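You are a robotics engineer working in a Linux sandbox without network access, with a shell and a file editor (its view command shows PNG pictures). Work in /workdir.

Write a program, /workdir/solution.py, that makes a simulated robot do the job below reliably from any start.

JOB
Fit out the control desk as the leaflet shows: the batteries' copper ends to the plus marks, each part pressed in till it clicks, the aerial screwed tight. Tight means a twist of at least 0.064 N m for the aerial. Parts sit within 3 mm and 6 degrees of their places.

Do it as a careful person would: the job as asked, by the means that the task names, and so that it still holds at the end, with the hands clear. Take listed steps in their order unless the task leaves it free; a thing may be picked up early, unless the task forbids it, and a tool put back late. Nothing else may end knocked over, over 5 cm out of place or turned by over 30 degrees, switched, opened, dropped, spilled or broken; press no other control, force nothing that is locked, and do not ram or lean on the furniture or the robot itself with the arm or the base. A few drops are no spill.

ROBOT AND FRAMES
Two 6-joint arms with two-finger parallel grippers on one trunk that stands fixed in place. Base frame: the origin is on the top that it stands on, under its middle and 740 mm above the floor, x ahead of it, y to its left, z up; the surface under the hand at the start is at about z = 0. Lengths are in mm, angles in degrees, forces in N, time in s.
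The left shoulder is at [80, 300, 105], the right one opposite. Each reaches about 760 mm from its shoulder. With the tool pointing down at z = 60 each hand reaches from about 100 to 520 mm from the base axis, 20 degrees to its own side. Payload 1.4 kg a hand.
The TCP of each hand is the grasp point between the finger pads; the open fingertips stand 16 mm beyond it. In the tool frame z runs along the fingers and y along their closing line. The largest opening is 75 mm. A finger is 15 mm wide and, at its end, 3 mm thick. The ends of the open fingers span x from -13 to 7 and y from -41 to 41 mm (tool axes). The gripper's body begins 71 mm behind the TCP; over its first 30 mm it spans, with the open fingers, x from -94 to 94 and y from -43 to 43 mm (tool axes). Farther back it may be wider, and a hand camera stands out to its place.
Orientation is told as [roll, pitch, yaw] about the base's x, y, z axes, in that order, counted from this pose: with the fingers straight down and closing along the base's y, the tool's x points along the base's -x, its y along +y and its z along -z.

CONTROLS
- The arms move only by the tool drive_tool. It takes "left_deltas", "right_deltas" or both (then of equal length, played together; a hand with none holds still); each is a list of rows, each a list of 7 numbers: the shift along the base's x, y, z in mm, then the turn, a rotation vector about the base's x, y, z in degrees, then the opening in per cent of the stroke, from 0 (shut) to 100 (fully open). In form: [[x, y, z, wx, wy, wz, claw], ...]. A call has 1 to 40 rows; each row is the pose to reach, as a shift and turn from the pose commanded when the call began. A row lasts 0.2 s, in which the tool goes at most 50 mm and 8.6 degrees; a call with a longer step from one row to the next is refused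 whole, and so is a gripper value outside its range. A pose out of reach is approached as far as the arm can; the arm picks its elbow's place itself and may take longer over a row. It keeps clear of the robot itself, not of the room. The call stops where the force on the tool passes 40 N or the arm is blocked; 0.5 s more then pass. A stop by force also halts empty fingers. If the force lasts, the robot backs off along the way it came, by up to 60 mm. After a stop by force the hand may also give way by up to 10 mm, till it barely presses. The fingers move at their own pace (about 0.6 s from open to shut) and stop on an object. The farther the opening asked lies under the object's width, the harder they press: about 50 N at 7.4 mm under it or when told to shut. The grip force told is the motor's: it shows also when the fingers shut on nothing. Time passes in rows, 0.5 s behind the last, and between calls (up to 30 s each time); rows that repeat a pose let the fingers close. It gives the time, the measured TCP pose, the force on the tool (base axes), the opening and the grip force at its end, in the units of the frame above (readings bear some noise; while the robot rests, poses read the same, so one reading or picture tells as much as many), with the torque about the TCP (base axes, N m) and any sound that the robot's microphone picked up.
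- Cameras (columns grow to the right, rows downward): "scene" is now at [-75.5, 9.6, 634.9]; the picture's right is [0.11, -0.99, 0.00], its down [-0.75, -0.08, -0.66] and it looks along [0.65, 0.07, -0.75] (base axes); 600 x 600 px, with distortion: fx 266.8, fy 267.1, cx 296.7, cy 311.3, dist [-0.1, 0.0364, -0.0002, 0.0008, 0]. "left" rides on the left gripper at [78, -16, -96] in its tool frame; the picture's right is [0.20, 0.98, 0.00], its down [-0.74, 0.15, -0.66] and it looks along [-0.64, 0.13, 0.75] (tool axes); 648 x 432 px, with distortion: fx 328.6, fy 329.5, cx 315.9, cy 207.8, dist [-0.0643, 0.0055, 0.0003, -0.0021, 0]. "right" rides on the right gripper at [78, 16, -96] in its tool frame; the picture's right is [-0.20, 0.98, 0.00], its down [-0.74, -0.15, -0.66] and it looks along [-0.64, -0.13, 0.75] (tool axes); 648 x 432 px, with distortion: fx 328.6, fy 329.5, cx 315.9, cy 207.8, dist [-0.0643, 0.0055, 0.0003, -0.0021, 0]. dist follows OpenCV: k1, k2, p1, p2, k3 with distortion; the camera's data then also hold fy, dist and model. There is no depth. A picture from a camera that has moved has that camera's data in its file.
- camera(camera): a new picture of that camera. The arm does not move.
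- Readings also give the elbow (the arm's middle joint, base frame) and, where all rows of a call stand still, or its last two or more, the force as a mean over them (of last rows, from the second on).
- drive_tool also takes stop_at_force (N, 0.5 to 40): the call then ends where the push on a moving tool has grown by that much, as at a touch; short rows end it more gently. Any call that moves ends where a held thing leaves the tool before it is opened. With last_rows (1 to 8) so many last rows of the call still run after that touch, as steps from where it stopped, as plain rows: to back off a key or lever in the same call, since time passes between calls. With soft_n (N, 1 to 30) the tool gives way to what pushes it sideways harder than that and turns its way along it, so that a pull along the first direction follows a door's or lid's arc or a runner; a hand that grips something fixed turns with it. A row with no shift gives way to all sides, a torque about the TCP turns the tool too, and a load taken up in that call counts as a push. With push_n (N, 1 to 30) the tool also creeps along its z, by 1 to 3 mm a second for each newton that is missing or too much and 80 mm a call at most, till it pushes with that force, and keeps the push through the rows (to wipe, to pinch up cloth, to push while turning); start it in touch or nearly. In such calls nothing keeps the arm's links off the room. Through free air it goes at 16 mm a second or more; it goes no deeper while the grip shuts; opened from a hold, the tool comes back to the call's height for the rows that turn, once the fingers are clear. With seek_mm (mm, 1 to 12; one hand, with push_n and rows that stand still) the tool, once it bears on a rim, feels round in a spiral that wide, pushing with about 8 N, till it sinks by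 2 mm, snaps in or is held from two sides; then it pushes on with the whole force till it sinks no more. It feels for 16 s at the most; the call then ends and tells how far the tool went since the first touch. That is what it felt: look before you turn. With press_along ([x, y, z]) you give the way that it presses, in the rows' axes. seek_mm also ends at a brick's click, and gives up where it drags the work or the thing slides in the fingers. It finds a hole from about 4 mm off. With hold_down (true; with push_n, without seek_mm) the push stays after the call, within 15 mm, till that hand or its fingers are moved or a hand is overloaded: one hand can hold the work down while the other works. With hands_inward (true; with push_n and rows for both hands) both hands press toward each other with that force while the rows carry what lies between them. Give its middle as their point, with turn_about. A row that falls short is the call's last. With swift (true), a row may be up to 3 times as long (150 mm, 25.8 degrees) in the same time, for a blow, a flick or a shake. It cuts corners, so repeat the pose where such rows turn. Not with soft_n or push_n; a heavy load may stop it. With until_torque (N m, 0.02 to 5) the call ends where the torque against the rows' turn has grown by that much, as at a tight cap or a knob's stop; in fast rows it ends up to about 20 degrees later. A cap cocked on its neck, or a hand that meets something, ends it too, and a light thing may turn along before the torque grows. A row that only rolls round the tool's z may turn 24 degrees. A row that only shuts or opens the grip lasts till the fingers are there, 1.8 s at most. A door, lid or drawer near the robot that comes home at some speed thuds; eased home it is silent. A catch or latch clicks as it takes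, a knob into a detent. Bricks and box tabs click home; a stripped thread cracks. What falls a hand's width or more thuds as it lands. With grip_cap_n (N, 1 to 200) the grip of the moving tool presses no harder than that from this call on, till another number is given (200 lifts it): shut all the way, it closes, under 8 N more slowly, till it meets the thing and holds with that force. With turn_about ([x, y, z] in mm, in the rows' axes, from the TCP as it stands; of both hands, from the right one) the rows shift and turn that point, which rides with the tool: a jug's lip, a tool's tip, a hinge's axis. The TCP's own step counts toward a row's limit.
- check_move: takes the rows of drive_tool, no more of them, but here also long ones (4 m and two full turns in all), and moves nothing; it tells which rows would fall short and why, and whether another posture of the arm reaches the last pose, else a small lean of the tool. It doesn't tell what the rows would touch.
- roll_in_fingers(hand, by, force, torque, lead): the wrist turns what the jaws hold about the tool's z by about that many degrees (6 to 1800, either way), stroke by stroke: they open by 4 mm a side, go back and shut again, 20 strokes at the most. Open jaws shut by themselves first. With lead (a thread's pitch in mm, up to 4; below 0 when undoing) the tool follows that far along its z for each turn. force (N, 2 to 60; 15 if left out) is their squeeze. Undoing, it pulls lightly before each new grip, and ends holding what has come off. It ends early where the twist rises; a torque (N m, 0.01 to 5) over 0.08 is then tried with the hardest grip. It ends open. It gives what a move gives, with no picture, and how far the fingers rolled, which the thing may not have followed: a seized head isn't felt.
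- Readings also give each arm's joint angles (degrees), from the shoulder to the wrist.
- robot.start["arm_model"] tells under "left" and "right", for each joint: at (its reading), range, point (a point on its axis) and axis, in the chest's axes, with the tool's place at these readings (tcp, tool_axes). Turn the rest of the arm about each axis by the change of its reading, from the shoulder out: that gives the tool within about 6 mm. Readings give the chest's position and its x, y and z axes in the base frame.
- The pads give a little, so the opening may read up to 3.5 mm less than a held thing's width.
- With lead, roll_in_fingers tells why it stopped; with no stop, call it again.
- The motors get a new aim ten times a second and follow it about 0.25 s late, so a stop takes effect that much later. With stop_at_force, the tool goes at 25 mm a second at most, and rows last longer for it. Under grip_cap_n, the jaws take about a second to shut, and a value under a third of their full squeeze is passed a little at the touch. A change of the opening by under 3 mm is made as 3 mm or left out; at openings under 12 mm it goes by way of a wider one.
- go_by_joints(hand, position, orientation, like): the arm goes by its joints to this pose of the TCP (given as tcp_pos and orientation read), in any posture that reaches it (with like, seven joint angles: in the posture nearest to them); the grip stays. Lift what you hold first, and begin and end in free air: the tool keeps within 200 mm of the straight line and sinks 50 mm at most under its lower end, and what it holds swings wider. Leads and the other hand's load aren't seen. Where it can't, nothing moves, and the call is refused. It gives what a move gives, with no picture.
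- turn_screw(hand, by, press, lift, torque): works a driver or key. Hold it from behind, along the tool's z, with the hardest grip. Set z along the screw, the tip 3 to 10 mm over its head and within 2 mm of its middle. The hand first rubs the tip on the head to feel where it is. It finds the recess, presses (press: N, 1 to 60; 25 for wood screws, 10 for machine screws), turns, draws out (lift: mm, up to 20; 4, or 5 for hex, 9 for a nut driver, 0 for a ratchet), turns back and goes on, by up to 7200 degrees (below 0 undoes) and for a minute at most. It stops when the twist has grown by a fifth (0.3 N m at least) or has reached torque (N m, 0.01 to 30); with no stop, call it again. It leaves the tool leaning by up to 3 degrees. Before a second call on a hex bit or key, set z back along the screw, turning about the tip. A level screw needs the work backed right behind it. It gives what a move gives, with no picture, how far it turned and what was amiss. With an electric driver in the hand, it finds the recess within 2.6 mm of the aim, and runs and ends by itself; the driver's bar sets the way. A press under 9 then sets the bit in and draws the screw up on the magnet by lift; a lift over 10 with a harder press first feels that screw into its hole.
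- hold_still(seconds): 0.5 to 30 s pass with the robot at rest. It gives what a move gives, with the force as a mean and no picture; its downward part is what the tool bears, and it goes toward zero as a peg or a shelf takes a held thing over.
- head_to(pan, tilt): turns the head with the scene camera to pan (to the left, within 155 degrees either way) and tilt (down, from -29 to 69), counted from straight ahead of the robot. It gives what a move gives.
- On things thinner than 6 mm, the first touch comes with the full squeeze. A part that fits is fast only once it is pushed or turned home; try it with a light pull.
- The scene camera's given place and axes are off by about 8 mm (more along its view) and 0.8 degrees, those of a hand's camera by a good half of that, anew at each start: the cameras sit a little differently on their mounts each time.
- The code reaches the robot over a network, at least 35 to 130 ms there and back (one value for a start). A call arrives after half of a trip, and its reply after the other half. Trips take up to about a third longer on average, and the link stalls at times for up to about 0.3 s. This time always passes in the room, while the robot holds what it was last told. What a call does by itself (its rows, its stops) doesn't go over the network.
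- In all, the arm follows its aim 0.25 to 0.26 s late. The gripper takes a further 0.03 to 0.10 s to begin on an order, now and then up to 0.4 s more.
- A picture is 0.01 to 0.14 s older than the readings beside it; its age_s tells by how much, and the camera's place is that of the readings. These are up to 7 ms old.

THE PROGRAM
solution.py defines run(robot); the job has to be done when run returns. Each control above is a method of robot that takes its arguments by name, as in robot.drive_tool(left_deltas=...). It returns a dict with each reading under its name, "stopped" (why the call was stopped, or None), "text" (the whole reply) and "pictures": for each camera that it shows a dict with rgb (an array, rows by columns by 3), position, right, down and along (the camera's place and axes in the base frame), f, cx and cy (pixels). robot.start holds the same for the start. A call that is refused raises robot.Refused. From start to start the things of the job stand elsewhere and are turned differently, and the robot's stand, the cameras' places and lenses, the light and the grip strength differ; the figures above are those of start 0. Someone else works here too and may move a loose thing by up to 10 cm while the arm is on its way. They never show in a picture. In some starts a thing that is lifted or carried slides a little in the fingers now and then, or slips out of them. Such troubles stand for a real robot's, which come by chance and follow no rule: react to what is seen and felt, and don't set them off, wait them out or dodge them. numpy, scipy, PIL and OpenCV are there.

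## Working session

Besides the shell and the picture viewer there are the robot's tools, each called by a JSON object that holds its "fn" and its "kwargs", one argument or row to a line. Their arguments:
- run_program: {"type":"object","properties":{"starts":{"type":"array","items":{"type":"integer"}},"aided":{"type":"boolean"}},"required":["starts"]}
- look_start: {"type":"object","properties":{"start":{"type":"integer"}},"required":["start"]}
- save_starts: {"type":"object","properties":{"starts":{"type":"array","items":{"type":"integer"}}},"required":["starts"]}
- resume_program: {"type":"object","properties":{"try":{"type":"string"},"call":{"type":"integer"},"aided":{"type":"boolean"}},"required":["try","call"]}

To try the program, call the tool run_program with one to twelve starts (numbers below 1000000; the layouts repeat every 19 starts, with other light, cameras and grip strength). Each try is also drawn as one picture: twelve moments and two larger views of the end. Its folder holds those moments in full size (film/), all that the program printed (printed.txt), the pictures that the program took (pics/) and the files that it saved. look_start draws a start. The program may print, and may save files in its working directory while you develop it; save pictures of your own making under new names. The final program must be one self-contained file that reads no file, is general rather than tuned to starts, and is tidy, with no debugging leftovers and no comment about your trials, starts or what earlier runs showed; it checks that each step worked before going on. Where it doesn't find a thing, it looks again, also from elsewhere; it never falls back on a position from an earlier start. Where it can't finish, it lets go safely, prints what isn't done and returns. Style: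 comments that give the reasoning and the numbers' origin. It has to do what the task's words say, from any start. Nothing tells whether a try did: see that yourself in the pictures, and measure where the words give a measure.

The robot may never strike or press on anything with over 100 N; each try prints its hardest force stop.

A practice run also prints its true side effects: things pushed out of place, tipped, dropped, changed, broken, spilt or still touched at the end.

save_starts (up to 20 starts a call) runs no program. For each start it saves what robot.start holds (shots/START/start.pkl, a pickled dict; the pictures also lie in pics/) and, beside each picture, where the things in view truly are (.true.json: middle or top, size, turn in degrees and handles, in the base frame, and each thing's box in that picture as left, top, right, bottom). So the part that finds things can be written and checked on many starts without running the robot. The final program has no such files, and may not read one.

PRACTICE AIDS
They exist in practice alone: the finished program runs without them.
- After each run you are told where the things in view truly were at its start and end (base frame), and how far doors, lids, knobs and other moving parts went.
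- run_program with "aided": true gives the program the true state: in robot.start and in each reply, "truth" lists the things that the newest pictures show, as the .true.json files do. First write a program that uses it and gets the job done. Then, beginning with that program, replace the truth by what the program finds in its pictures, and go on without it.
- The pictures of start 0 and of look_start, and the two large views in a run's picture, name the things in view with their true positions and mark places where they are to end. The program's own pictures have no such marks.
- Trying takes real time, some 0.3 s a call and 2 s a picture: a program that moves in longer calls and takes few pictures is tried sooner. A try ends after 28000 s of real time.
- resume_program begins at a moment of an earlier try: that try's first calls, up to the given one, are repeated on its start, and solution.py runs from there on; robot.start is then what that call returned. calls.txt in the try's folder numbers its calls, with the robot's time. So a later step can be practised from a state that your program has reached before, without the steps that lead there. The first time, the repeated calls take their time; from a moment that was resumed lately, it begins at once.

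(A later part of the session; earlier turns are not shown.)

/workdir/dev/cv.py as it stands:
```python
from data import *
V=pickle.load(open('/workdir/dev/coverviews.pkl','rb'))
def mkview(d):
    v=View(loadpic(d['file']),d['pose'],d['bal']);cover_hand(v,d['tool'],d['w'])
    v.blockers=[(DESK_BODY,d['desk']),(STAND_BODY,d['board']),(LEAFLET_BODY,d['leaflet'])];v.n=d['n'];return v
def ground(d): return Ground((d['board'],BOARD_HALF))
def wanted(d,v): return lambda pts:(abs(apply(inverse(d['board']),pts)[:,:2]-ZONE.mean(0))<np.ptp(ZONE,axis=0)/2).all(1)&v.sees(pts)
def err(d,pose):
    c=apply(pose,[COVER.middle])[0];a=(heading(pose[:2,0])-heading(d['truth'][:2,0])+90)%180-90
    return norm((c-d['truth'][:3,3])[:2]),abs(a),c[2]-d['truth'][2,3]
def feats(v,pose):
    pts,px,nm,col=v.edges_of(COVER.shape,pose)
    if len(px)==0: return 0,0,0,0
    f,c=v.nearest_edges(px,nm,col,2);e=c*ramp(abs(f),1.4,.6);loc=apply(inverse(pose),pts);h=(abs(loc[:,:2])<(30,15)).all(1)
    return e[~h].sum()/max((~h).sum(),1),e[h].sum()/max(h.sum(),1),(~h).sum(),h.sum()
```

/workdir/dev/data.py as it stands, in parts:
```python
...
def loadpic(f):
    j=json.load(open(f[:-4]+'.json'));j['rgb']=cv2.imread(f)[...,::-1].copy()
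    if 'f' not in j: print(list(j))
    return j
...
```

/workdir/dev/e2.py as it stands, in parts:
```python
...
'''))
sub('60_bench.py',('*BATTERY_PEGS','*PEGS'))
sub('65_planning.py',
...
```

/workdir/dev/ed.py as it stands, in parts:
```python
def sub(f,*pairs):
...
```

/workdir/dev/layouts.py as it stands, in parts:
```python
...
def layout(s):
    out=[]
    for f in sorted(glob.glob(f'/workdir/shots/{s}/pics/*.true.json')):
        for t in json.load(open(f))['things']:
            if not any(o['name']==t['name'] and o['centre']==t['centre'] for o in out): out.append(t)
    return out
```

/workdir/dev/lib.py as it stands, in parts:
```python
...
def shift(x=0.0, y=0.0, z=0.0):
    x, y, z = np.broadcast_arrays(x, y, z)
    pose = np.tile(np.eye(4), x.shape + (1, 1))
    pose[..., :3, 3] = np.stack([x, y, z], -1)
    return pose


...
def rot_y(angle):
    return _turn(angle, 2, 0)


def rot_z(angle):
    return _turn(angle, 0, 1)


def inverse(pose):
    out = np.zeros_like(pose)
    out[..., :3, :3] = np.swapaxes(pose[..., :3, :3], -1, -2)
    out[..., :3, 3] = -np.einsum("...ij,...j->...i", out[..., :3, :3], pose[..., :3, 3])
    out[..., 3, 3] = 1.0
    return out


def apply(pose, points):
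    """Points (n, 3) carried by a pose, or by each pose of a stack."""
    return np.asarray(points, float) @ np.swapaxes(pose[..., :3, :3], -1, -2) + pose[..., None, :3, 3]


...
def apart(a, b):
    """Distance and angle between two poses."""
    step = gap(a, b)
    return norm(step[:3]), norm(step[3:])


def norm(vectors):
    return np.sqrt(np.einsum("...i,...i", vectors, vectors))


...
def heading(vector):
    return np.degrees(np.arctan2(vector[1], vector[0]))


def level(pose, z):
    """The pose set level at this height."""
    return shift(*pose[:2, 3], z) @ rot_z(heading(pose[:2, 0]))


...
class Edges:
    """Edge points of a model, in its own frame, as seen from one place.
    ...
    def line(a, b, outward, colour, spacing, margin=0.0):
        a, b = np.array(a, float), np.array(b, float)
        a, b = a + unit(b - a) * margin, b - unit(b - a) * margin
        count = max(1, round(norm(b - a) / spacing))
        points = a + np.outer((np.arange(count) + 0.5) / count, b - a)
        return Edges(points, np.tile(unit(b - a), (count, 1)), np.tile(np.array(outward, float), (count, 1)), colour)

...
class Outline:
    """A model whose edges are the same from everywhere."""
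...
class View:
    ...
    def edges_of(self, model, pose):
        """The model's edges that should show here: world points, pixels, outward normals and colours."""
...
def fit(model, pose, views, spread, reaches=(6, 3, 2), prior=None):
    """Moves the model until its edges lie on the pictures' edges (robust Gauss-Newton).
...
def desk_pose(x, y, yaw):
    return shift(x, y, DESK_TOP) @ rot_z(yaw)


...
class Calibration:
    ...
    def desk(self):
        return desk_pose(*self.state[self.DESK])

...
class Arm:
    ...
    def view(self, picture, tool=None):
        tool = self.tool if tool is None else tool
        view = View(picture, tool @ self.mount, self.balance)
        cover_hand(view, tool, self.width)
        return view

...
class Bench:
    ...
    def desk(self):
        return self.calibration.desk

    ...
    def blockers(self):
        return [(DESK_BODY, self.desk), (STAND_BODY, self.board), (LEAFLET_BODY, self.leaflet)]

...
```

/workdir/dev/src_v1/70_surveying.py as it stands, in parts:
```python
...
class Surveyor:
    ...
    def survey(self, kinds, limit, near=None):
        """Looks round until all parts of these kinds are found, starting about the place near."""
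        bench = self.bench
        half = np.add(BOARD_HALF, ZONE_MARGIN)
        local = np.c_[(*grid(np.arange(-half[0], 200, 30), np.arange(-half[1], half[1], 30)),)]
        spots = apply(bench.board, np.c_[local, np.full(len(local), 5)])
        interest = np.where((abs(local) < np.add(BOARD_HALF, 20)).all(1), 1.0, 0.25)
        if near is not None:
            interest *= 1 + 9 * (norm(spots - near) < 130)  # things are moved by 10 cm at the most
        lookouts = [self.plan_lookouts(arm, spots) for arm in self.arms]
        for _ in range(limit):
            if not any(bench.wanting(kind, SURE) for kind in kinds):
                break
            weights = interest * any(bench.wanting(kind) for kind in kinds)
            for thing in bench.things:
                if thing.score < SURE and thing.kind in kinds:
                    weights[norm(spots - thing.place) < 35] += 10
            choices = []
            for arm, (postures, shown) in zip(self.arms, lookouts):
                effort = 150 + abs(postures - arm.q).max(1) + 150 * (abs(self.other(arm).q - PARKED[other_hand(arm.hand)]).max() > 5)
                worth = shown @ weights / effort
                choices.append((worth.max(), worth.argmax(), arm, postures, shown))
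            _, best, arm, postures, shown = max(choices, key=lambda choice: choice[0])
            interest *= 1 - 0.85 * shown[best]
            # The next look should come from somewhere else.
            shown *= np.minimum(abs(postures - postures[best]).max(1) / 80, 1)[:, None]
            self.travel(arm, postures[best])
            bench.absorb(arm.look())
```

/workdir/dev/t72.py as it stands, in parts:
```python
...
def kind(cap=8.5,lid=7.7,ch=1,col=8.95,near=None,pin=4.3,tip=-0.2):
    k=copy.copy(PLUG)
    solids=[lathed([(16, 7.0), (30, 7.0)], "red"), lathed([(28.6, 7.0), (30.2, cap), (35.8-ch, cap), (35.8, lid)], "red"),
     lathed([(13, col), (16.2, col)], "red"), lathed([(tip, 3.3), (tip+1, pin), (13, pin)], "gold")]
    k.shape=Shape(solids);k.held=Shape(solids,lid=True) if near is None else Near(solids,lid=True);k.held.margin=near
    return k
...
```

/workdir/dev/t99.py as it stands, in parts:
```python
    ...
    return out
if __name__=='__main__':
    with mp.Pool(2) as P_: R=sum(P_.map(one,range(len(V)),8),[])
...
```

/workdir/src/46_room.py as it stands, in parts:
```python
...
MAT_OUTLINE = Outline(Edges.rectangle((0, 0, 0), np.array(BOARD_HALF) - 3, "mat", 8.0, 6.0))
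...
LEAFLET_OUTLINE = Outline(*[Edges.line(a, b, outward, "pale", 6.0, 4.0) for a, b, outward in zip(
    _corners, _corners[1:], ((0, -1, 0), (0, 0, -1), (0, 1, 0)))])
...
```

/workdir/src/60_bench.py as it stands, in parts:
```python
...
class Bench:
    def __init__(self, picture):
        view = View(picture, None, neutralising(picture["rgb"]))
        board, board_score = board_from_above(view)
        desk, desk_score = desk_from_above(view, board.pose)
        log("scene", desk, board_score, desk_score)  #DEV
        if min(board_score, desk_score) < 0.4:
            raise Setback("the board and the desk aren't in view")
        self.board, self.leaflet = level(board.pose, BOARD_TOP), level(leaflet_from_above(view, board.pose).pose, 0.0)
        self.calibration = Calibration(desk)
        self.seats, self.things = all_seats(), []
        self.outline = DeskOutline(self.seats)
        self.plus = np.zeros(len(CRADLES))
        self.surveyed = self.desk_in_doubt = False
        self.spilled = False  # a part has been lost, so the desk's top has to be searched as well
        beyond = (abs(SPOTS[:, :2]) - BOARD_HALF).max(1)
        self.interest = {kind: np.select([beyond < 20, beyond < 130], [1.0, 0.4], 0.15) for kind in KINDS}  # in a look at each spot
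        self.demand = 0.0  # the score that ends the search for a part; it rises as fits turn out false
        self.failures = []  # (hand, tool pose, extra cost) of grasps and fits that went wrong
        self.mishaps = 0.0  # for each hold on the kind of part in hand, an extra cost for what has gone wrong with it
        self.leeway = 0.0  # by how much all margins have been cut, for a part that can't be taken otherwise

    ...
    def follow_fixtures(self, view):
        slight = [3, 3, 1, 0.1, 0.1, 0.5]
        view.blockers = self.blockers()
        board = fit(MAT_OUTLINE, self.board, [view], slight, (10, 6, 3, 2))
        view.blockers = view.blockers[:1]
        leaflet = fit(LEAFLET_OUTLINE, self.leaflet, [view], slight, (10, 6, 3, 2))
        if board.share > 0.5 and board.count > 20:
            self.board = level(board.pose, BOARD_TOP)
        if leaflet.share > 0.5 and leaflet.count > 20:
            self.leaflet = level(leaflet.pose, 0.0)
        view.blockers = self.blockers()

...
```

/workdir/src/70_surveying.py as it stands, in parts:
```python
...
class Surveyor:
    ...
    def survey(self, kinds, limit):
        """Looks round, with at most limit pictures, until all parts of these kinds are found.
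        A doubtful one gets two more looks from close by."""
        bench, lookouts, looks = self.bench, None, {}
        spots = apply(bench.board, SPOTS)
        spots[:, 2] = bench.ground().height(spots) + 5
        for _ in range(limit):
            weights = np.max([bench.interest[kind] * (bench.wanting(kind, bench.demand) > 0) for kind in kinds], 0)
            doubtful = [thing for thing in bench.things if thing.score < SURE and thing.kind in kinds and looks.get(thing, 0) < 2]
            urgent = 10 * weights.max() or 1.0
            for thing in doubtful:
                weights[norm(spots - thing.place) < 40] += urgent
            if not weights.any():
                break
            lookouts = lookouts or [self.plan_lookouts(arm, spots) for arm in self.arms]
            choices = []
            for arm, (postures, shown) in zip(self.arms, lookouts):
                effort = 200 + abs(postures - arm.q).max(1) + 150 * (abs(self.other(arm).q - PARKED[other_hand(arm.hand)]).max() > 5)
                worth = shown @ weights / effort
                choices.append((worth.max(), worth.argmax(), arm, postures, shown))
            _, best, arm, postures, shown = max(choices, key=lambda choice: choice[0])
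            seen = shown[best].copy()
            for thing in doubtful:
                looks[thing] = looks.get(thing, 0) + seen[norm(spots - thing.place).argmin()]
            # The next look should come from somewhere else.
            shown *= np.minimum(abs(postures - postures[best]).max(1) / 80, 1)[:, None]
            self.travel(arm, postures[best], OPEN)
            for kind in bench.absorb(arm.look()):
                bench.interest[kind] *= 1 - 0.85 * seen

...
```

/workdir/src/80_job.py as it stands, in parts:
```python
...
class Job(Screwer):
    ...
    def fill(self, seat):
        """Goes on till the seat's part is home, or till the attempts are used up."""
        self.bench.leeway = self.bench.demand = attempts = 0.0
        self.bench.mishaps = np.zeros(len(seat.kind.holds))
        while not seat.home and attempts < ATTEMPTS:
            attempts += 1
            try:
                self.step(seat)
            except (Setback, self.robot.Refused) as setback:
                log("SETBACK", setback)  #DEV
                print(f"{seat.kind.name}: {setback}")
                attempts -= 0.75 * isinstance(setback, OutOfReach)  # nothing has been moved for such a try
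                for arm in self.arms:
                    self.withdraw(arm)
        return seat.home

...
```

```bash
cd /workdir; cp dev/final_candidate_026.py solution.py; ls runs/032_start129 runs/032_start129/pics; cat src/46_room.py; cat src/50_space.py src/40_hand.py
```

```text
runs/032_start129:
calls.txt
film
film.png
pics
printed.txt
solution.py

runs/032_start129/pics:
122_left.json
122_left.png
123_scene.json
123_scene.png


# ---------------------------------------------------------------------------
# What stands round the desk: the board with its holders, and the leaflet.
# Both frames have x away from the robot.
# ---------------------------------------------------------------------------

BOARD_HALF = (150.0, 310.0)
LEVEL = [8, 8, 2, 0.3, 0.3, 2]  # how far a fit may move a big thing that stands level
PLUG_STAND = (-108.0, -250.0)
BOARD_SLAB = box(np.eye(4), (-150, 150), (-310, 310), (-BOARD_TOP, 0))
STAND_BLOCK = box(shift(*PLUG_STAND), (-14, 14), (-16, 16), (0, 14))
STAND_BODY = [block((-122, -94), (-266, -234), (0, 13.5), "any")]
PEGS = [drum(shift(30, 278), 3, (0, 11))]  # the aerial's, and those that keep the batteries from rolling
PEGS += [box(shift(row + side, y), (-2, 2), (-2, 2), (0, 2.5)) for row in (-111, -65, -19, 27) for side in (-8.3, 8.3) for y in (186, 224)]
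ZONE = np.array([(-410.0, -480.0), (300.0, 480.0)])  # where parts may have rolled or been moved to, from the table's edge on
SPOTS = np.stack(grid(np.arange(-400, 260, 30), np.arange(-465, 466, 30), [5.0]), 1)  # a raster for searching it
BESIDE_BOARD = [box(np.eye(4), (-180, 400), y, (0, 100)) for y in ((-700, -430), (430, 700))]  # other people's things
UNSEEN = box(np.eye(4), (100, 600), (-600, 600), (0, 102))  # the standing aerial is the tallest part
LEAFLET_LEAN = rot_y(30)
LEAFLET_SHEET = box(LEAFLET_LEAN, (0, 60), (-210, 210), (0, 305))
LEAFLET_BODY = [Solid(apply(LEAFLET_LEAN, list(itertools.product((1, 20), (-210, 210), (0, 305)))), "pale", 50)]

MAT_OUTLINE = Outline(Edges.rectangle((0, 0, 0), np.array(BOARD_HALF) - 3, "mat", 8.0, 6.0))
_corners = apply(LEAFLET_LEAN, [(0, -210, 150), (0, -210, 1), (0, 210, 1), (0, 210, 150)])
LEAFLET_OUTLINE = Outline(*[Edges.line(a, b, outward, "pale", 6.0, 4.0) for a, b, outward in zip(
    _corners, _corners[1:], ((0, -1, 0), (0, 0, -1), (0, 1, 0)))])


def board_from_above(view):
    def template(points, turn):
        beyond = (abs(apply(turn, points)[:, :2]) - BOARD_HALF).max(1)
        return np.where(beyond < 0, 1.0, -2.0 * (beyond < 30))

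    pose, score = match_plan(view, view.like("mat"), shift(z=BOARD_TOP), ((-80, 680), (-560, 560)), template, np.arange(-24, 25, 3.0))
    return fit(MAT_OUTLINE, pose, [view], LEVEL, (6, 4, 3, 2)), score


def leaflet_from_above(view, board):
    """The leaflet stands behind the board: pale inside its foot and lower sides, not pale outside."""
    edges = LEAFLET_OUTLINE.outline[LEAFLET_OUTLINE.outline.points[:, 2] < 70][::2]
    x, y, yaw = grid(np.arange(0, 140, 5.0), np.arange(-280, 281, 8.0), np.arange(-16, 17, 4.0))
    poses = board @ shift(BOARD_HALF[0] + x, y, -BOARD_TOP) @ rot_z(yaw)
    pale = cv2.GaussianBlur(view.like("pale"), (0, 0), 1.0)
    inside, outside = (view.lookup(pale, view.project(apply(poses, edges.points + k * edges.outward))) for k in (-6, 8))
    return fit(LEAFLET_OUTLINE, poses[np.argmax((inside - outside).sum(1))], [view], LEVEL, (4, 3, 2))


# ---------------------------------------------------------------------------
# Keeping clear: the arm is a set of spheres (x, y, z, radius), all else is boxes and drums
# ---------------------------------------------------------------------------

FAR = 40.0  # clearances are only told apart up to here

# One finger, with y counted from its pad: points on its skin near the tip, spheres farther up.
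# It is a broad blade, flat toward the camera and flaring to a heel on the other side.
FINGER_SPHERES = np.array(
    [(x, y, z, 0.0) for z, back, thick in ((16, -4.2, 2.7), (7, -12, 4.3), (-2, -19.5, 5.9), (-12, -28, 7.6))
     for x in (FRONT, (FRONT + back) / 2, back) for y in (0, thick)]
    + [(x, r, z, r + 2) for z, back, r in ((-24, -41, 6.5), (-38, -60, 9.0), (-54, -80, 13.0))
       for x in np.linspace(FRONT - r, back + r, 3)]
    + [(-88, y, -57, 8.0) for y in (6, 21)])
BODY_SPHERES = np.array(
    [(x, y, -75, 17.0) for x in (-79, -44, -9) for y in (-30, 0, 30)]
    + [(-44, 0, z, 33.0) for z in (-110, -145, -180)] + [(-82, 0, -98, 17.0), (20, 0, -128, 20.0)])


def carried(pose, spheres):
    centres = apply(pose, spheres[:, :3])
    return np.concatenate([centres, np.broadcast_to(spheres[:, 3:], centres.shape[:-1] + (1,))], -1)


def hand_spheres(hand, width):
    fingers = [(FINGER_SPHERES + [0, width / 2, 0, 0]) * [1, side, 1, 1] for side in (-1, 1)]
    return np.concatenate([*fingers, BODY_SPHERES, [(88, -18 * SIDE[hand], -108, 20.0), (54, -11 * SIDE[hand], -119, 16.0)]])


def link_spheres(hand, q):
    """Spheres along the forearm and the wrist."""
    _, elbow, pitch, _, _ = link_frames(hand, q)
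    forearm = np.array([(x, 0, FOREARM[1], 38.0) for x in np.linspace(60, FOREARM[0], 5)])
    return np.concatenate([carried(elbow, forearm), carried(pitch, np.array([(40, 0, 20, 36.0), (65, 0, 68, 46.0)]))], -2)


def clearance(spheres, boxes, far=FAR):
    """The least distance from a set of spheres, or from each set of a stack, to any of the boxes; far at the most."""
    flat = spheres.reshape(-1, 4)
    room, low, bottom = np.full(len(flat), float(far)), np.arange(len(flat)), flat[:, 2] - flat[:, 3]
    extents = [abs(pose[:3, :3]) @ half[[0, -2, -1]] + far for pose, half in boxes]
    for (pose, half), extent in sorted(zip(boxes, extents), key=lambda each: -each[0][0][2, 3] - each[1][2]):
        middle = pose[:3, 3]
        low = low[bottom[low] < middle[2] + extent[2]]  # the boxes come tallest first
        near = low[abs(flat[low, 1] - middle[1]) - flat[low, 3] < extent[1]]
        near = near[abs(flat[near, 0] - middle[0]) - flat[near, 3] < extent[0]]
        local = (flat[near, :3] - middle) @ pose[:3, :3]
        beyond = (abs(local) if len(half) == 3 else np.c_[norm(local[:, :2]), abs(local[:, 2])]) - half
        distance = norm(np.maximum(beyond, 0)) + np.minimum(beyond.max(1), 0) - flat[near, 3]
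        room[near] = np.minimum(room[near], distance)
    return room.reshape(spheres.shape[:-1]).min(-1)


def arm_boxes(hand, q):
    """Boxes round an arm that stands still."""
    shoulder, elbow, pitch, _, tool = link_frames(hand, q)
    return [box(shoulder, (-45, 45), (-50, 50), (0, UPPER_ARM + 45)), box(elbow, (0, 280), (-45, 45), (-20, 100)),
            box(pitch, (0, 115), (-45, 45), (-45, 100)), box(tool, (-95, 110), (-65, 65), (-170, TIP))]


def rod_clearance(spheres, start, end, radius):
    way, offsets = np.subtract(end, start), spheres[..., :3] - start
    return (norm(offsets - np.clip(offsets @ way / (way @ way), 0, 1)[..., None] * way) - spheres[..., 3]).min(-1) - radius


def own_clearance(hand, q, spheres):
    """How far the hand, as these spheres, is from where the robot would refuse to bring it nearer to itself.

    The rods (foot, pole, shoulder and upper arm) are fitted to the answers of check_move, mostly to within 6 mm.
    """
    shoulder, *_, tool = link_frames(hand, q)
    in_room, by_arm = carried(tool, spheres), carried(inverse(shoulder) @ tool, spheres)
    return np.min([rod_clearance(in_room, *BASE[hand] + [(0, -71, 38.5), (0, 71, 38.5)], 43),
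                   rod_clearance(in_room, (0, 0, 31), (0, 0, 33), 54), rod_clearance(in_room, (34, 0, 0), (-235, 0, 635), 25),
                   rod_clearance(by_arm, (0, 0, -10), (0, 0, 30), 42), rod_clearance(by_arm, (0, 0, 0), (0, 0, UPPER_ARM), 29)], 0)


TABLE = box(np.eye(4), (-300, 900), (-900, 900), (-100, 0))
CAMERA_POLE = [drum(np.eye(4), 48, (0, 130)), drum(shift(34) @ rot_y(-23), 30, (60, 700))]  # its foot; it leans backward
BASE_PLATES = [box(shift(*foot), (-37, 37), (-100, 100), (0, 10)) for foot in BASE.values()]
ARM_FEET = [([lathed([(0, 40), (130, 40)], "dark", sides=8)], shift(*foot)) for foot in BASE.values()]


# ---------------------------------------------------------------------------
# The hand as its own camera sees it (tool frame; the right hand is the left's mirror image)
# ---------------------------------------------------------------------------

OPEN = 75.0
TIP = 16.0  # the fingertips lie this far beyond the TCP
FRONT = 6.4  # x of the fingers' flat side, which faces the camera

# A finger's outline as (x, distance from its pad, z), triangulated from pictures at several openings.
FINGER_OUTER = [(FRONT, 2.7, TIP), (FRONT, 7.6, -11.9), (FRONT, 23.7, -50.4)]
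FINGER_BACK = [(-4.2, 0.0, TIP), (-19.4, 0.0, -1.7), (-68.3, 3.6, -55.0)]


def nominal_mount(hand):
    """The hand camera's pose in the tool frame, as the robot reports it."""
    side = SIDE[hand]
    mount = shift(78.2, -16.3 * side, -96.5)
    axes = [[0.2029 * side, 0.9792, 0.0], [-0.7386, 0.153 * side, -0.6568], [-0.6428, 0.1331 * side, 0.7544]]
    mount[:3, :3] = Rotation.from_matrix(np.transpose(axes)).as_matrix()
    return mount


def finger_points(points, side, width):
    return (np.array(points, float) + [0, width / 2, 0]) * [1, side, 1]


def finger_outline(hand):
    """The open fingers' outline: it tells how the camera really sits on its mount."""
    lines = []
    for side in (-1, 1):
        outer, back = finger_points(FINGER_OUTER, side, OPEN), finger_points(FINGER_BACK, side, OPEN)
        for a, b, outward, part in ((outer[0], outer[1], [0, side, 0], 0.8), (outer[1], outer[2], [0, side, 0], 0.85),
                                    (back[0], back[1], [-1, 0, 1], 0.9), (back[1], back[2], [-1, 0, 1], 0.6)):
            lines.append(Edges.line(a + 0.12 * (b - a), a + part * (b - a), outward, "darker", 2.0))
        if side == SIDE[hand]:  # only the finger farther from the camera shows its tip's end
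            lines.append(Edges.line(finger_points([(FRONT, 0, TIP)], side, OPEN)[0], back[0], [0, 0, 1], "darker", 1.2, 2.0))
    return Outline(*lines)


FINGER_SOLIDS = {
    side: [Solid(finger_points(corners, side, 0.0), "dark", 8.0) for corners in (
        [(FRONT, 0, TIP), (FRONT, 0, -12), *FINGER_OUTER[:2], *FINGER_BACK[:2], (-4.2, 2.7, TIP), (-28, 0, -12), (-28, 7.6, -12)],
        [(FRONT, 0, -12), (-28, 0, -12), (-28, 7.6, -12), *FINGER_OUTER[1:], (FRONT, 0, -70), (FRONT, 26, -62),
         (FRONT, 26, -70), (-70, 0, -55), (-70, 24, -55)])]
    for side in (-1, 1)}
HAND_RAIL = [block((-40, 7), (-66, 66), (-72, -59), "dark")]


def cover_hand(view, tool, width):
    for side, solids in FINGER_SOLIDS.items():
        view.cover(solids, tool @ shift(y=side * width / 2), 3)
    view.cover(HAND_RAIL, tool, 3)


def find_mount(hand, pictures):
    """The camera's true pose on the hand, from pictures with open fingers.

    Averaging them blurs the backgrounds away and leaves the fingers sharp.
    """
    view = View(dict(pictures[0], rgb=np.mean([p["rgb"] for p in pictures], 0)), nominal_mount(hand))
    model = finger_outline(hand)
    # Mounts are off by some 4 mm (more along the view) and 0.5 degrees.
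    across, along = np.arange(-12, 12.1, 1.2), np.arange(-18, 18.1, 3.0)
    steps = np.stack(grid(across, across, along), 1) @ view.pose[:3, :3].T
    points, _, normals, _ = view.edges_of(model, np.eye(4))
    scores = edge_scores(view, edge_field(view, 2.0), view.project(points + steps[:, None]), normals)
    fits = [fit(model, shift(*steps[k]), [view], [8, 8, 8, 0.2, 0.2, 0.2], (5, 3, 2, 2)) for k in np.argsort(-scores)[:6]]
    best = max(fits, key=lambda f: f.share)
    return inverse(best.pose) @ view.pose, best.share
```

View /workdir/runs/032_start129/film.png

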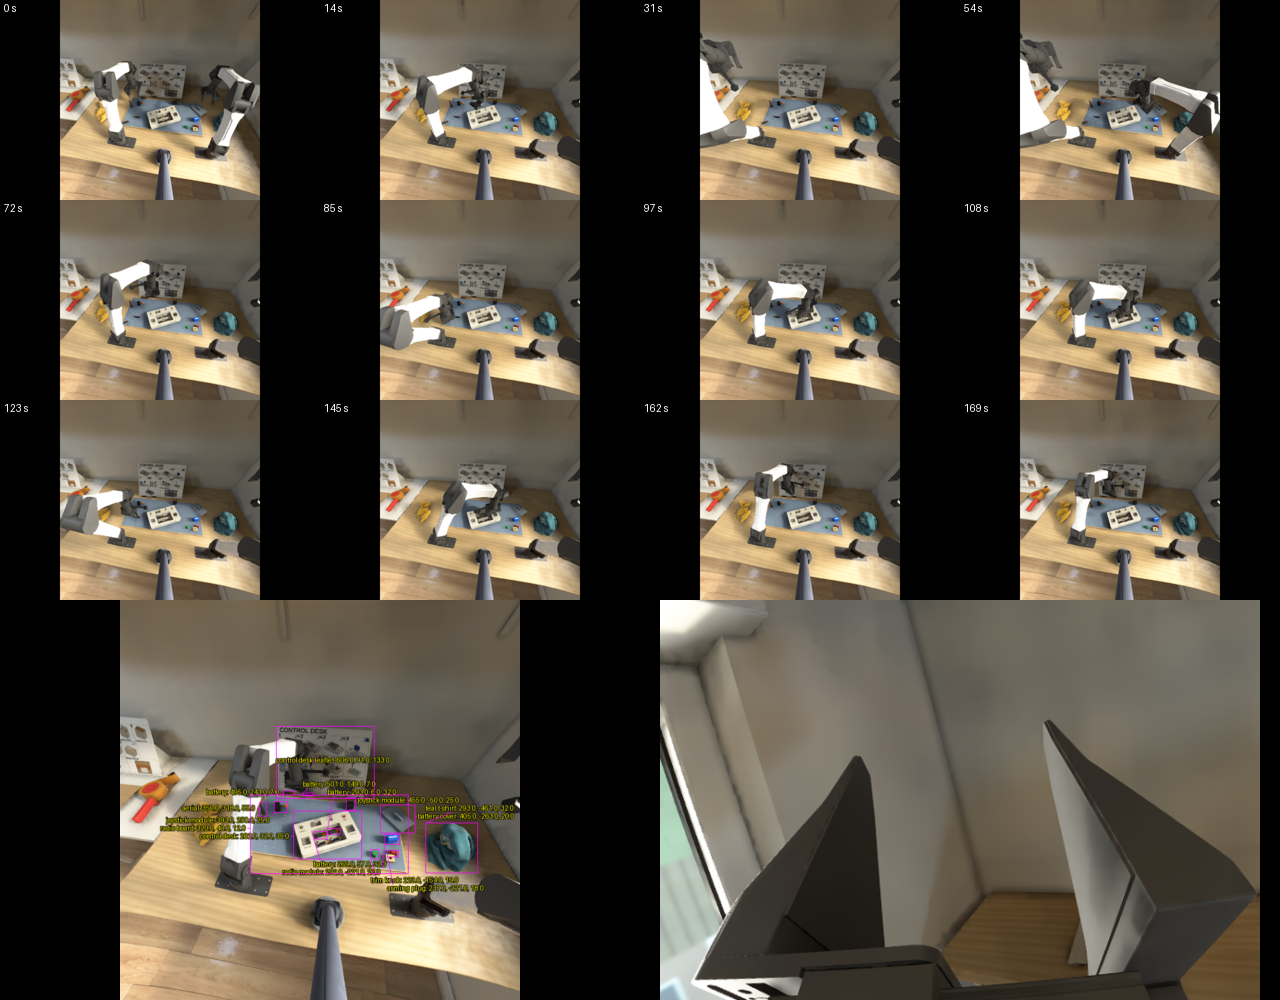

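```bash
cd /workdir; python3 - <<'E'
import cv2,numpy as np
a=cv2.imread('runs/032_start129/pics/122_left.png')[::-1,::-1];b=cv2.imread('runs/026_start129/pics/115_left.png')[::-1,::-1]
cv2.imwrite('v/a.png',np.vstack([cv2.resize(x,None,fx=1.5,fy=1.5,interpolation=cv2.INTER_CUBIC) for x in (b,a)]))
E
```

```text
(no output)
```

View /workdir/v/a.png

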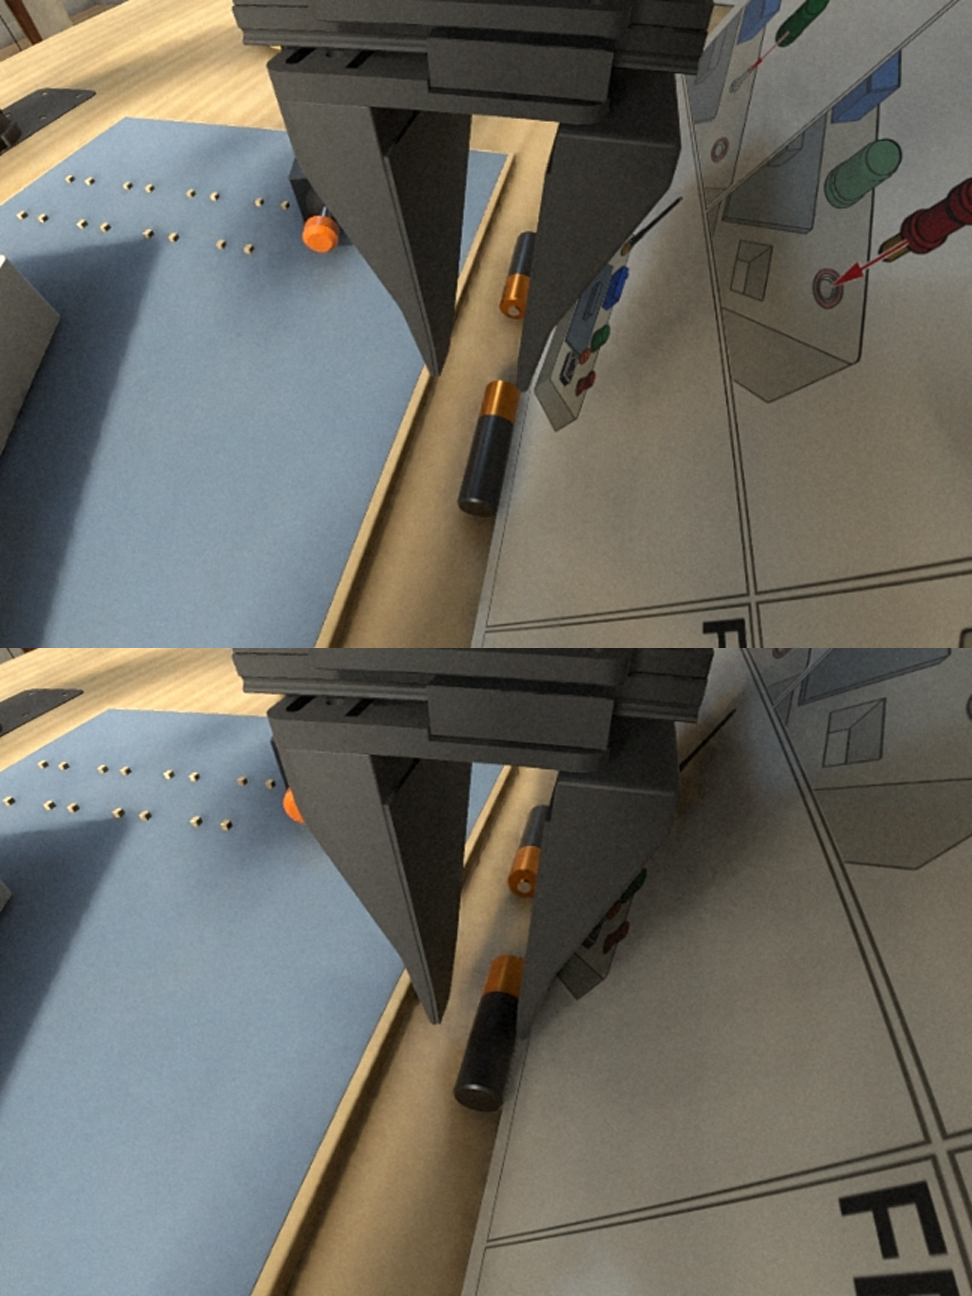

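```bash
cd /workdir/dev; cat layouts.py; python3 - <<'E'
import sys; sys.path.insert(0,'/workdir/dev')
from layouts import layout
import json,glob
for s in range(19):
    L={t['name']:t for t in layout(s)}
    l=L.get('control desk leaflet');b=L['radio board']
    print(s,{k:v for k,v in l.items() if k not in('name','box')} if l else None, b['centre'],b['yaw'])
E
grep -l -i leaflet t*.py
```

```text
import json,glob,numpy as np
def layout(s):
    out=[]
    for f in sorted(glob.glob(f'/workdir/shots/{s}/pics/*.true.json')):
        for t in json.load(open(f))['things']:
            if not any(o['name']==t['name'] and o['centre']==t['centre'] for o in out): out.append(t)
    return out
0 {'centre': [602.0, 43.0, 133.0], 'size': [420.0, 193.0, 265.0], 'yaw': -88.0, 'tilt': 0, 'foot_top_z': [0.0, 265.0]} [318.0, 38.0, 12.0] -91.0
1 {'centre': [554.0, 44.0, 133.0], 'size': [420.0, 193.0, 265.0], 'yaw': -91.0, 'tilt': 0, 'foot_top_z': [0.0, 265.0]} [270.0, 40.0, 12.0] -90.0
2 {'centre': [592.0, 63.0, 133.0], 'size': [420.0, 193.0, 265.0], 'yaw': -91.0, 'tilt': 0, 'foot_top_z': [0.0, 265.0]} [320.0, 90.0, 12.0] -90.0
3 {'centre': [536.0, 50.0, 133.0], 'size': [420.0, 193.0, 265.0], 'yaw': -89.0, 'tilt': 0, 'foot_top_z': [0.0, 265.0]} [270.0, -10.0, 12.0] -90.0
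4 {'centre': [597.0, -45.0, 133.0], 'size': [420.0, 193.0, 265.0], 'yaw': -92.0, 'tilt': 0, 'foot_top_z': [0.0, 265.0]} [320.0, -60.0, 12.0] -90.0
5 {'centre': [552.0, 5.0, 133.0], 'size': [420.0, 193.0, 265.0], 'yaw': -91.0, 'tilt': 0, 'foot_top_z': [0.0, 265.0]} [270.0, -60.0, 12.0] -90.0
6 {'centre': [605.0, -68.0, 133.0], 'size': [420.0, 193.0, 265.0], 'yaw': -89.0, 'tilt': 0, 'foot_top_z': [0.0, 265.0]} [320.0, -10.0, 12.0] -90.0
7 {'centre': [599.0, 15.0, 133.0], 'size': [420.0, 193.0, 265.0], 'yaw': -90.0, 'tilt': 0, 'foot_top_z': [0.0, 265.0]} [320.0, 40.0, 12.0] -90.0
8 {'centre': [608.0, 82.0, 133.0], 'size': [420.0, 193.0, 265.0], 'yaw': -92.0, 'tilt': 0, 'foot_top_z': [0.0, 265.0]} [320.0, 40.0, 12.0] -90.0
9 {'centre': [600.0, 77.0, 133.0], 'size': [420.0, 193.0, 265.0], 'yaw': -92.0, 'tilt': 0, 'foot_top_z': [0.0, 265.0]} [320.0, 40.0, 12.0] -90.0
10 {'centre': [598.0, 54.0, 133.0], 'size': [420.0, 193.0, 265.0], 'yaw': -88.0, 'tilt': 0, 'foot_top_z': [0.0, 265.0]} [320.0, 40.0, 12.0] -90.0
11 {'centre': [603.0, 251.0, 133.0], 'size': [420.0, 193.0, 265.0], 'yaw': -90.0, 'tilt': 0, 'foot_top_z': [0.0, 265.0]} [320.0, 140.0, 12.0] -90.0
12 {'centre': [592.0, 96.0, 133.0], 'size': [420.0, 193.0, 265.0], 'yaw': -88.0, 'tilt': 0, 'foot_top_z': [0.0, 265.0]} [320.0, 40.0, 12.0] -90.0
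13 {'centre': [604.0, -53.0, 133.0], 'size': [420.0, 193.0, 265.0], 'yaw': -89.0, 'tilt': 0, 'foot_top_z': [0.0, 265.0]} [320.0, -60.0, 12.0] -90.0
14 {'centre': [550.0, -64.0, 133.0], 'size': [420.0, 193.0, 265.0], 'yaw': -88.0, 'tilt': 0, 'foot_top_z': [0.0, 265.0]} [270.0, -60.0, 12.0] -90.0
15 {'centre': [605.0, 91.0, 133.0], 'size': [420.0, 193.0, 265.0], 'yaw': -88.0, 'tilt': 0, 'foot_top_z': [0.0, 265.0]} [320.0, 40.0, 12.0] -90.0
16 {'centre': [608.0, 89.0, 133.0], 'size': [420.0, 193.0, 265.0], 'yaw': -90.0, 'tilt': 0, 'foot_top_z': [0.0, 265.0]} [320.0, 140.0, 12.0] -90.0
17 {'centre': [601.0, 7.0, 133.0], 'size': [420.0, 193.0, 265.0], 'yaw': -94.0, 'tilt': 0, 'foot_top_z': [0.0, 265.0]} [317.0, 41.0, 12.0] -89.0
18 {'centre': [605.0, -52.0, 133.0], 'size': [420.0, 193.0, 265.0], 'yaw': -93.0, 'tilt': 0, 'foot_top_z': [0.0, 265.0]} [315.0, -58.0, 12.0] -90.0
t15.py
t3.py
t36.py
t9.py
t95.py
```

```bash
cd /workdir/dev; cat > t100.py <<'E'
from cv import *
from layouts import layout
LL={s:{t['name']:t for t in layout(s)} for s in range(19)}
def true_leaflet(d):
    L=LL[int(d['run'].split('start')[1])%19];td=L['control desk'];tl=L['control desk leaflet']
    ch=d['desk']@inverse(desk_pose(*td['centre'][:2],td['yaw']))
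    return level(ch@shift(*tl['centre'][:2])@rot_z(tl['yaw']+90)@shift(-96.5),0)
if __name__=='__main__':
  last={}
  for d in V: last.setdefault(d['run'],[]).append(d)
  E=[]
  for r,ds in last.items():
    e=[(inverse(true_leaflet(d))@d['leaflet']) for d in (ds[min(8,len(ds)-1)],ds[-1])]
    E.append([e[0][0,3],e[1][0,3],e[1][1,3],heading(e[1][:2,0])])
  E=np.array(E);print(len(E),'median',np.median(E,0),'sd',E.std(0));print(np.sort(E[:,1]));print(np.sort(E[:,2]));print(np.sort(E[:,3]))
  # per view: offset of the lower edge against the slope of the line of sight
  rows=[]
  for d in V:
    T=true_leaflet(d);eye=apply(inverse(T),[d['pose'][:3,3]])[0]
    if eye[0]<-330: continue
    v=mkview(d);v.blockers=v.blockers[:1]
    m=Outline(Edges.line((0,-200,0),(0,200,0),(-1,0,-1),'pale',6.))
    f=fit(m,T,[v],[10,.1,.01,.01,.01,1],(12,8,4,2))
    if f.share>.7 and f.count>15:
        pts=v.edges_of(m,f.pose)[0];x=apply(inverse(T),pts)[:,0].mean();rows.append((-eye[0]/eye[2],x,f.count))
  rows=np.array(rows);print(len(rows))
  for lo in np.arange(-.2,2.2,.2):
    k=(rows[:,0]>=lo)&(rows[:,0]<lo+.2)
    if k.sum(): print('%.1f'%(lo+.1),k.sum(),np.percentile(rows[k,1],[25,50,75]))
E
time python3 t100.py
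```

```text
52 median [-1.1  0.7 -2.1  0.2] sd [3.2 5.5 6.  0.6]
[-13.2 -12.2 -11.3 -11.2  -8.3  -7.1  -6.6  -6.   -6.   -5.2  -4.5  -3.9  -3.5  -2.7  -2.4  -2.1  -2.   -1.4  -1.   -1.   -0.6  -0.6  -0.    0.2   0.5   0.6   0.8   1.2   1.5   1.6   2.1   2.2   2.4   2.6   3.1   3.3
   3.3   3.5   3.5   3.6   4.    5.    5.3   5.3   6.2   6.6   6.7   6.9   7.4   8.1   9.5   9.5]
[-13.2 -12.8 -11.7 -10.8 -10.6 -10.5 -10.1  -9.9  -9.9  -9.5  -8.2  -7.9  -7.6  -6.8  -6.5  -6.4  -6.2  -6.   -5.4  -5.2  -4.2  -4.2  -3.9  -2.6  -2.3  -2.1  -2.   -1.8  -1.6  -1.6  -1.5  -1.2  -0.9  -0.4  -0.3  -0.3
   0.2   0.3   1.    1.7   2.4   3.2   3.4   5.2   5.8   5.9   6.3   6.5   6.6   7.1   7.4  11.1]
[-1.5 -1.3 -1.2 -0.7 -0.5 -0.5 -0.5 -0.5 -0.4 -0.3 -0.3 -0.3 -0.1 -0.1 -0.1 -0.1  0.   0.   0.   0.1  0.1  0.1  0.1  0.1  0.2  0.2  0.2  0.2  0.2  0.2  0.3  0.3  0.3  0.3  0.4  0.4  0.4  0.4  0.5  0.5  0.6  0.6  0.7
  0.7  0.8  0.8  0.8  0.9  0.9  1.   1.1  1.3]
727
-0.1 2 [0.1 0.3 0.6]
0.1 11 [-1.6 -1.1  0.4]
0.3 22 [-0.7  0.5  1.6]
0.5 90 [1.  1.9 3.1]
0.7 90 [-0.9  1.9  3.2]
0.9 135 [-0.4  3.6  4.8]
1.1 102 [-0.9  4.4  6.3]
1.3 138 [4.8 6.3 7.3]
1.5 73 [3.6 7.2 9.1]
1.7 63 [ 2.1  8.3 10.1]
1.9 1 [-2.8 -2.8 -2.8]
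real	0m48.170s
user	0m43.960s
sys	0m3.858s
```

```bash
cd /workdir/dev; cat > t101.py <<'E'
"""replays the leaflet's tracking with variants; residual = estimate against a fit started at the truth, in near views"""
from t100 import *
import lib,multiprocessing as mp
def outline(h):
    c=apply(shift(z=h)@rot_y(30),[(0,-210,150),(0,-210,0 if h else 1),(0,210,0 if h else 1),(0,210,150)])
    return Outline(*[Edges.line(a,b,o,'pale',6.,4.) for a,b,o in zip(c,c[1:],((0,-1,0),(0,0,-1),(0,1,0)))])
runs={}
for d in V: runs.setdefault(d['run'],[]).append(d)
VAR={'old':(0,(10,6,3,2),20,[3,3,1,.1,.1,.5]),'h5':(5,(10,6,3,2),20,[3,3,1,.1,.1,.5]),'h5wide':(5,(20,10,6,3,2),20,[3,3,1,.1,.1,.5]),'h5wide12':(5,(20,10,6,3,2),12,[3,3,1,.1,.1,.5]),'h5w16':(5,(16,8,4,2),12,[5,3,1,.1,.1,.5])}
def one(r):
    ds=runs[r];out={k:[] for k in VAR};vs=[mkview(d) for d in ds];ref=[]
    for d,v in zip(ds,vs):
        v.blockers=v.blockers[:1];T=true_leaflet(d);f=fit(outline(5),T,[v],[5,3,1,.1,.1,.5],(12,8,4,2))
        pts=v.edges_of(outline(5),f.pose)[0];pts=pts[pts[:,2]<8]
        ref.append((T,f,pts))
    for k,(h,re,cnt,sp) in VAR.items():
        m=outline(h);lib.LEAFLET_OUTLINE=m
        b=Bench(loadpic(f'/workdir/runs/{r}/pics/000_scene.png'));L=level(ds[5]['desk']@inverse(b.desk if apart(b.desk,ds[5]['desk'])[1]<90 else b.desk@rot_z(180))@b.leaflet,0)
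        first=(inverse(ref[5][0])@L)[0,3]
        for d,v,(T,f,pts) in zip(ds,vs,ref):
            g=fit(m,L,[v],sp,re)
            if g.share>.5 and g.count>cnt: L=level(g.pose,0)
            if f.share>.6 and len(pts)>10:
                p=pts[norm(pts-v.eye).argmin()];out[k].append((-apply(inverse(L),[p])[0,0],norm(p-v.eye),(inverse(T)@L)[0,3],first))
    return out
with mp.Pool(2) as P_: R=P_.map(one,list(runs),1)
for k in VAR:
    a=np.array(sum([r[k] for r in R],[]));n=a[:,1]<260
    print(k,len(a),n.sum(),'near resid',np.percentile(a[n,0],[1,5,25,50,75,95,99]),'vs truth',np.percentile(a[:,2],[1,5,25,50,75,95,99]),'scene',np.percentile(a[:,3],[1,25,50,75,99]))
E
time python3 t101.py
```

```text
old 895 122 near resid [ 0.1  0.9  2.2  3.2  4.1  7.  11.4] vs truth [-8.5 -4.6 -0.6  2.2  4.3  7.3  9. ] scene [-6.9 -1.   2.1  4.8 13.2]
h5 895 122 near resid [-1.7 -0.7 -0.3 -0.2  0.1  1.   7.4] vs truth [-13.4  -8.4  -3.3  -0.6   0.4   2.3   3.8] scene [-10.4  -3.6  -0.9   1.3   9.6]
h5wide 895 122 near resid [-1.7 -0.7 -0.3 -0.1  0.1  0.9  2.9] vs truth [-14.   -8.5  -3.5  -0.7   0.4   2.1   3.7] scene [-10.4  -3.6  -0.9   1.3   9.6]
h5wide12 895 122 near resid [-1.1 -0.8 -0.3 -0.1  0.1  0.8  1.4] vs truth [-14.   -9.   -4.   -0.8   0.4   2.1   3.7] scene [-10.4  -3.6  -0.9   1.3   9.6]
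h5w16 895 122 near resid [-1.  -0.7 -0.2 -0.   0.   0.3  0.6] vs truth [-15.4 -10.   -4.2  -0.8   0.4   2.5   4.5] scene [-10.4  -3.6  -0.9   1.3   9.6]
real	8m1.314s
user	13m30.814s
sys	2m3.706s
```

```bash
cd /workdir/dev; cat > /tmp/e.py <<'E'
from ed import sub
sub('46_room.py',
("LEAFLET_LEAN = rot_y(30)\n","LEAFLET_LEAN = shift(z=5) @ rot_y(30)  # it is a thick card on its back edge, so its face begins above the table\n"),
("(-210, 210), (0, 305))\nLEAFLET_BODY","(-210, 210), (0, 300))\nLEAFLET_BODY"),
("(-210, 210), (0, 305)))), \"pale\", 50)]","(-210, 210), (0, 300)))), \"pale\", 50)]"),
("[(0, -210, 150), (0, -210, 1), (0, 210, 1), (0, 210, 150)]","[(0, -210, 150), (0, -210, 0), (0, 210, 0), (0, 210, 150)]"))
sub('60_bench.py',
("""        slight = [3, 3, 1, 0.1, 0.1, 0.5]
        view.blockers = self.blockers()
        board = fit(MAT_OUTLINE, self.board, [view], slight, (10, 6, 3, 2))
        view.blockers = view.blockers[:1]
        leaflet = fit(LEAFLET_OUTLINE, self.leaflet, [view], slight, (10, 6, 3, 2))
""","""        view.blockers = self.blockers()
        board = fit(MAT_OUTLINE, self.board, [view], [3, 3, 1, 0.1, 0.1, 0.5], (10, 6, 3, 2))
        view.blockers = view.blockers[:1]
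        leaflet = fit(LEAFLET_OUTLINE, self.leaflet, [view], [5, 3, 1, 0.1, 0.1, 0.5], (16, 8, 4, 2))
"""),
("leaflet.count > 20","leaflet.count > 12"),
("""        self.failures = []""","""        self.lookouts = []  # (hand, joint angles) of the looks that have been taken in the present search
        self.failures = []"""))
sub('70_surveying.py',
("""                worth = shown @ weights / effort
""","""                # Each look should come from somewhere else than the earlier ones.
                changes = [np.clip(abs(postures - q).max(1) / 80, 0.02, 1) for hand, q in bench.lookouts if hand == arm.hand]
                worth = shown @ weights * np.prod(changes, 0) / effort
"""),
("""            seen = shown[best].copy()
            for thing in doubtful:
                looks[thing] = looks.get(thing, 0) + seen[norm(spots - thing.place).argmin()]
            # The next look should come from somewhere else.
            shown *= np.minimum(abs(postures - postures[best]).max(1) / 80, 1)[:, None]
""","""            for thing in doubtful:
                looks[thing] = looks.get(thing, 0) + shown[best, norm(spots - thing.place).argmin()]
            bench.lookouts.append((arm.hand, postures[best]))
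"""),
("1 - 0.85 * seen","1 - 0.85 * shown[best]"))
sub('80_job.py',
("""        self.bench.mishaps = np.zeros(len(seat.kind.holds))
""","""        self.bench.mishaps, self.bench.lookouts = np.zeros(len(seat.kind.holds)), []
"""))
E
PYTHONPATH=.:$PYTHONPATH python3 /tmp/e.py; python3 build.py; sed -n '/def survey/,/def find_desk_again/p' ../src/70_surveying.py; cat mock.py | head -60; grep -l "best_plan" t*.py; 
```

```text
    def survey(self, kinds, limit):
        """Looks round, with at most limit pictures, until all parts of these kinds are found.
        A doubtful one gets two more looks from close by."""
        bench, lookouts, looks = self.bench, None, {}
        spots = apply(bench.board, SPOTS)
        spots[:, 2] = bench.ground().height(spots) + 5
        for _ in range(limit):
            weights = np.max([bench.interest[kind] * (bench.wanting(kind, bench.demand) > 0) for kind in kinds], 0)
            doubtful = [thing for thing in bench.things if thing.score < SURE and thing.kind in kinds and looks.get(thing, 0) < 2]
            urgent = 10 * weights.max() or 1.0
            for thing in doubtful:
                weights[norm(spots - thing.place) < 40] += urgent
            if not weights.any():
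                break
            lookouts = lookouts or [self.plan_lookouts(arm, spots) for arm in self.arms]
            choices = []
            for arm, (postures, shown) in zip(self.arms, lookouts):
                effort = 200 + abs(postures - arm.q).max(1) + 150 * (abs(self.other(arm).q - PARKED[other_hand(arm.hand)]).max() > 5)
                # Each look should come from somewhere else than the earlier ones.
                changes = [np.clip(abs(postures - q).max(1) / 80, 0.02, 1) for hand, q in bench.lookouts if hand == arm.hand]
                worth = shown @ weights * np.prod(changes, 0) / effort
                choices.append((worth.max(), worth.argmax(), arm, postures, shown))
            _, best, arm, postures, shown = max(choices, key=lambda choice: choice[0])
            for thing in doubtful:
                looks[thing] = looks.get(thing, 0) + shown[best, norm(spots - thing.place).argmin()]
            bench.lookouts.append((arm.hand, postures[best]))
            self.travel(arm, postures[best], OPEN)
            for kind in bench.absorb(arm.look()):
                bench.interest[kind] *= 1 - 0.85 * shown[best]

    def find_desk_again(self):
import sys,pickle,runpy,os
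sys.path.insert(0,'/workdir/dev')
import numpy as np
from lib import *
from layouts import layout
class M:
    class Refused(Exception): pass
    def __init__(s,n):
        s.start=pickle.load(open(f'/workdir/shots/{n}/start.pkl','rb'));s.start['truth']=layout(n);s.now=dict(s.start,text='');s.now.pop('pictures')
    def drive_tool(s,**k):
        for h in SIDE:
            if h+'_deltas' in k:
                rows=np.array(k[h+'_deltas']);assert len(rows)<=40
                T=shift(*s.now[h+'_tcp_pos']);T[:3,:3]=Rotation.from_euler('xyz',s.now[h+'_orientation'],degrees=True).as_matrix()@TOOL_DOWN[:3,:3]
                P=T
                for r in rows:
                    N=nudged(T,r[:6]);a,b=apart(P,N);assert a<50 and b<8.6,(a,b);P=N
                    assert joint_room(solve(h,N))>-0.5,solve(h,N)
                s.now[h+'_tcp_pos']=list(P[:3,3]);s.now[h+'_orientation']=list(Rotation.from_matrix(P[:3,:3]@TOOL_DOWN[:3,:3]).as_euler('xyz',degrees=True));s.now[h+'_gripper_width']=rows[-1,6]*.75
                s.now['time']+=0.5+0.2*len(rows)
        return dict(s.now)
    def camera(s,camera): return dict(pictures={camera:dict(s.start['pictures'][camera])},text='',stopped=None)
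    def __getattr__(s,n): return lambda **k: dict(s.now)
os.chdir('/tmp'); G=runpy.run_path('/workdir/solution.py');G['Calibration'].learn=lambda *a:0
G['run'](M(int(sys.argv[1])))
t15.py
t41.py
t83.py
```

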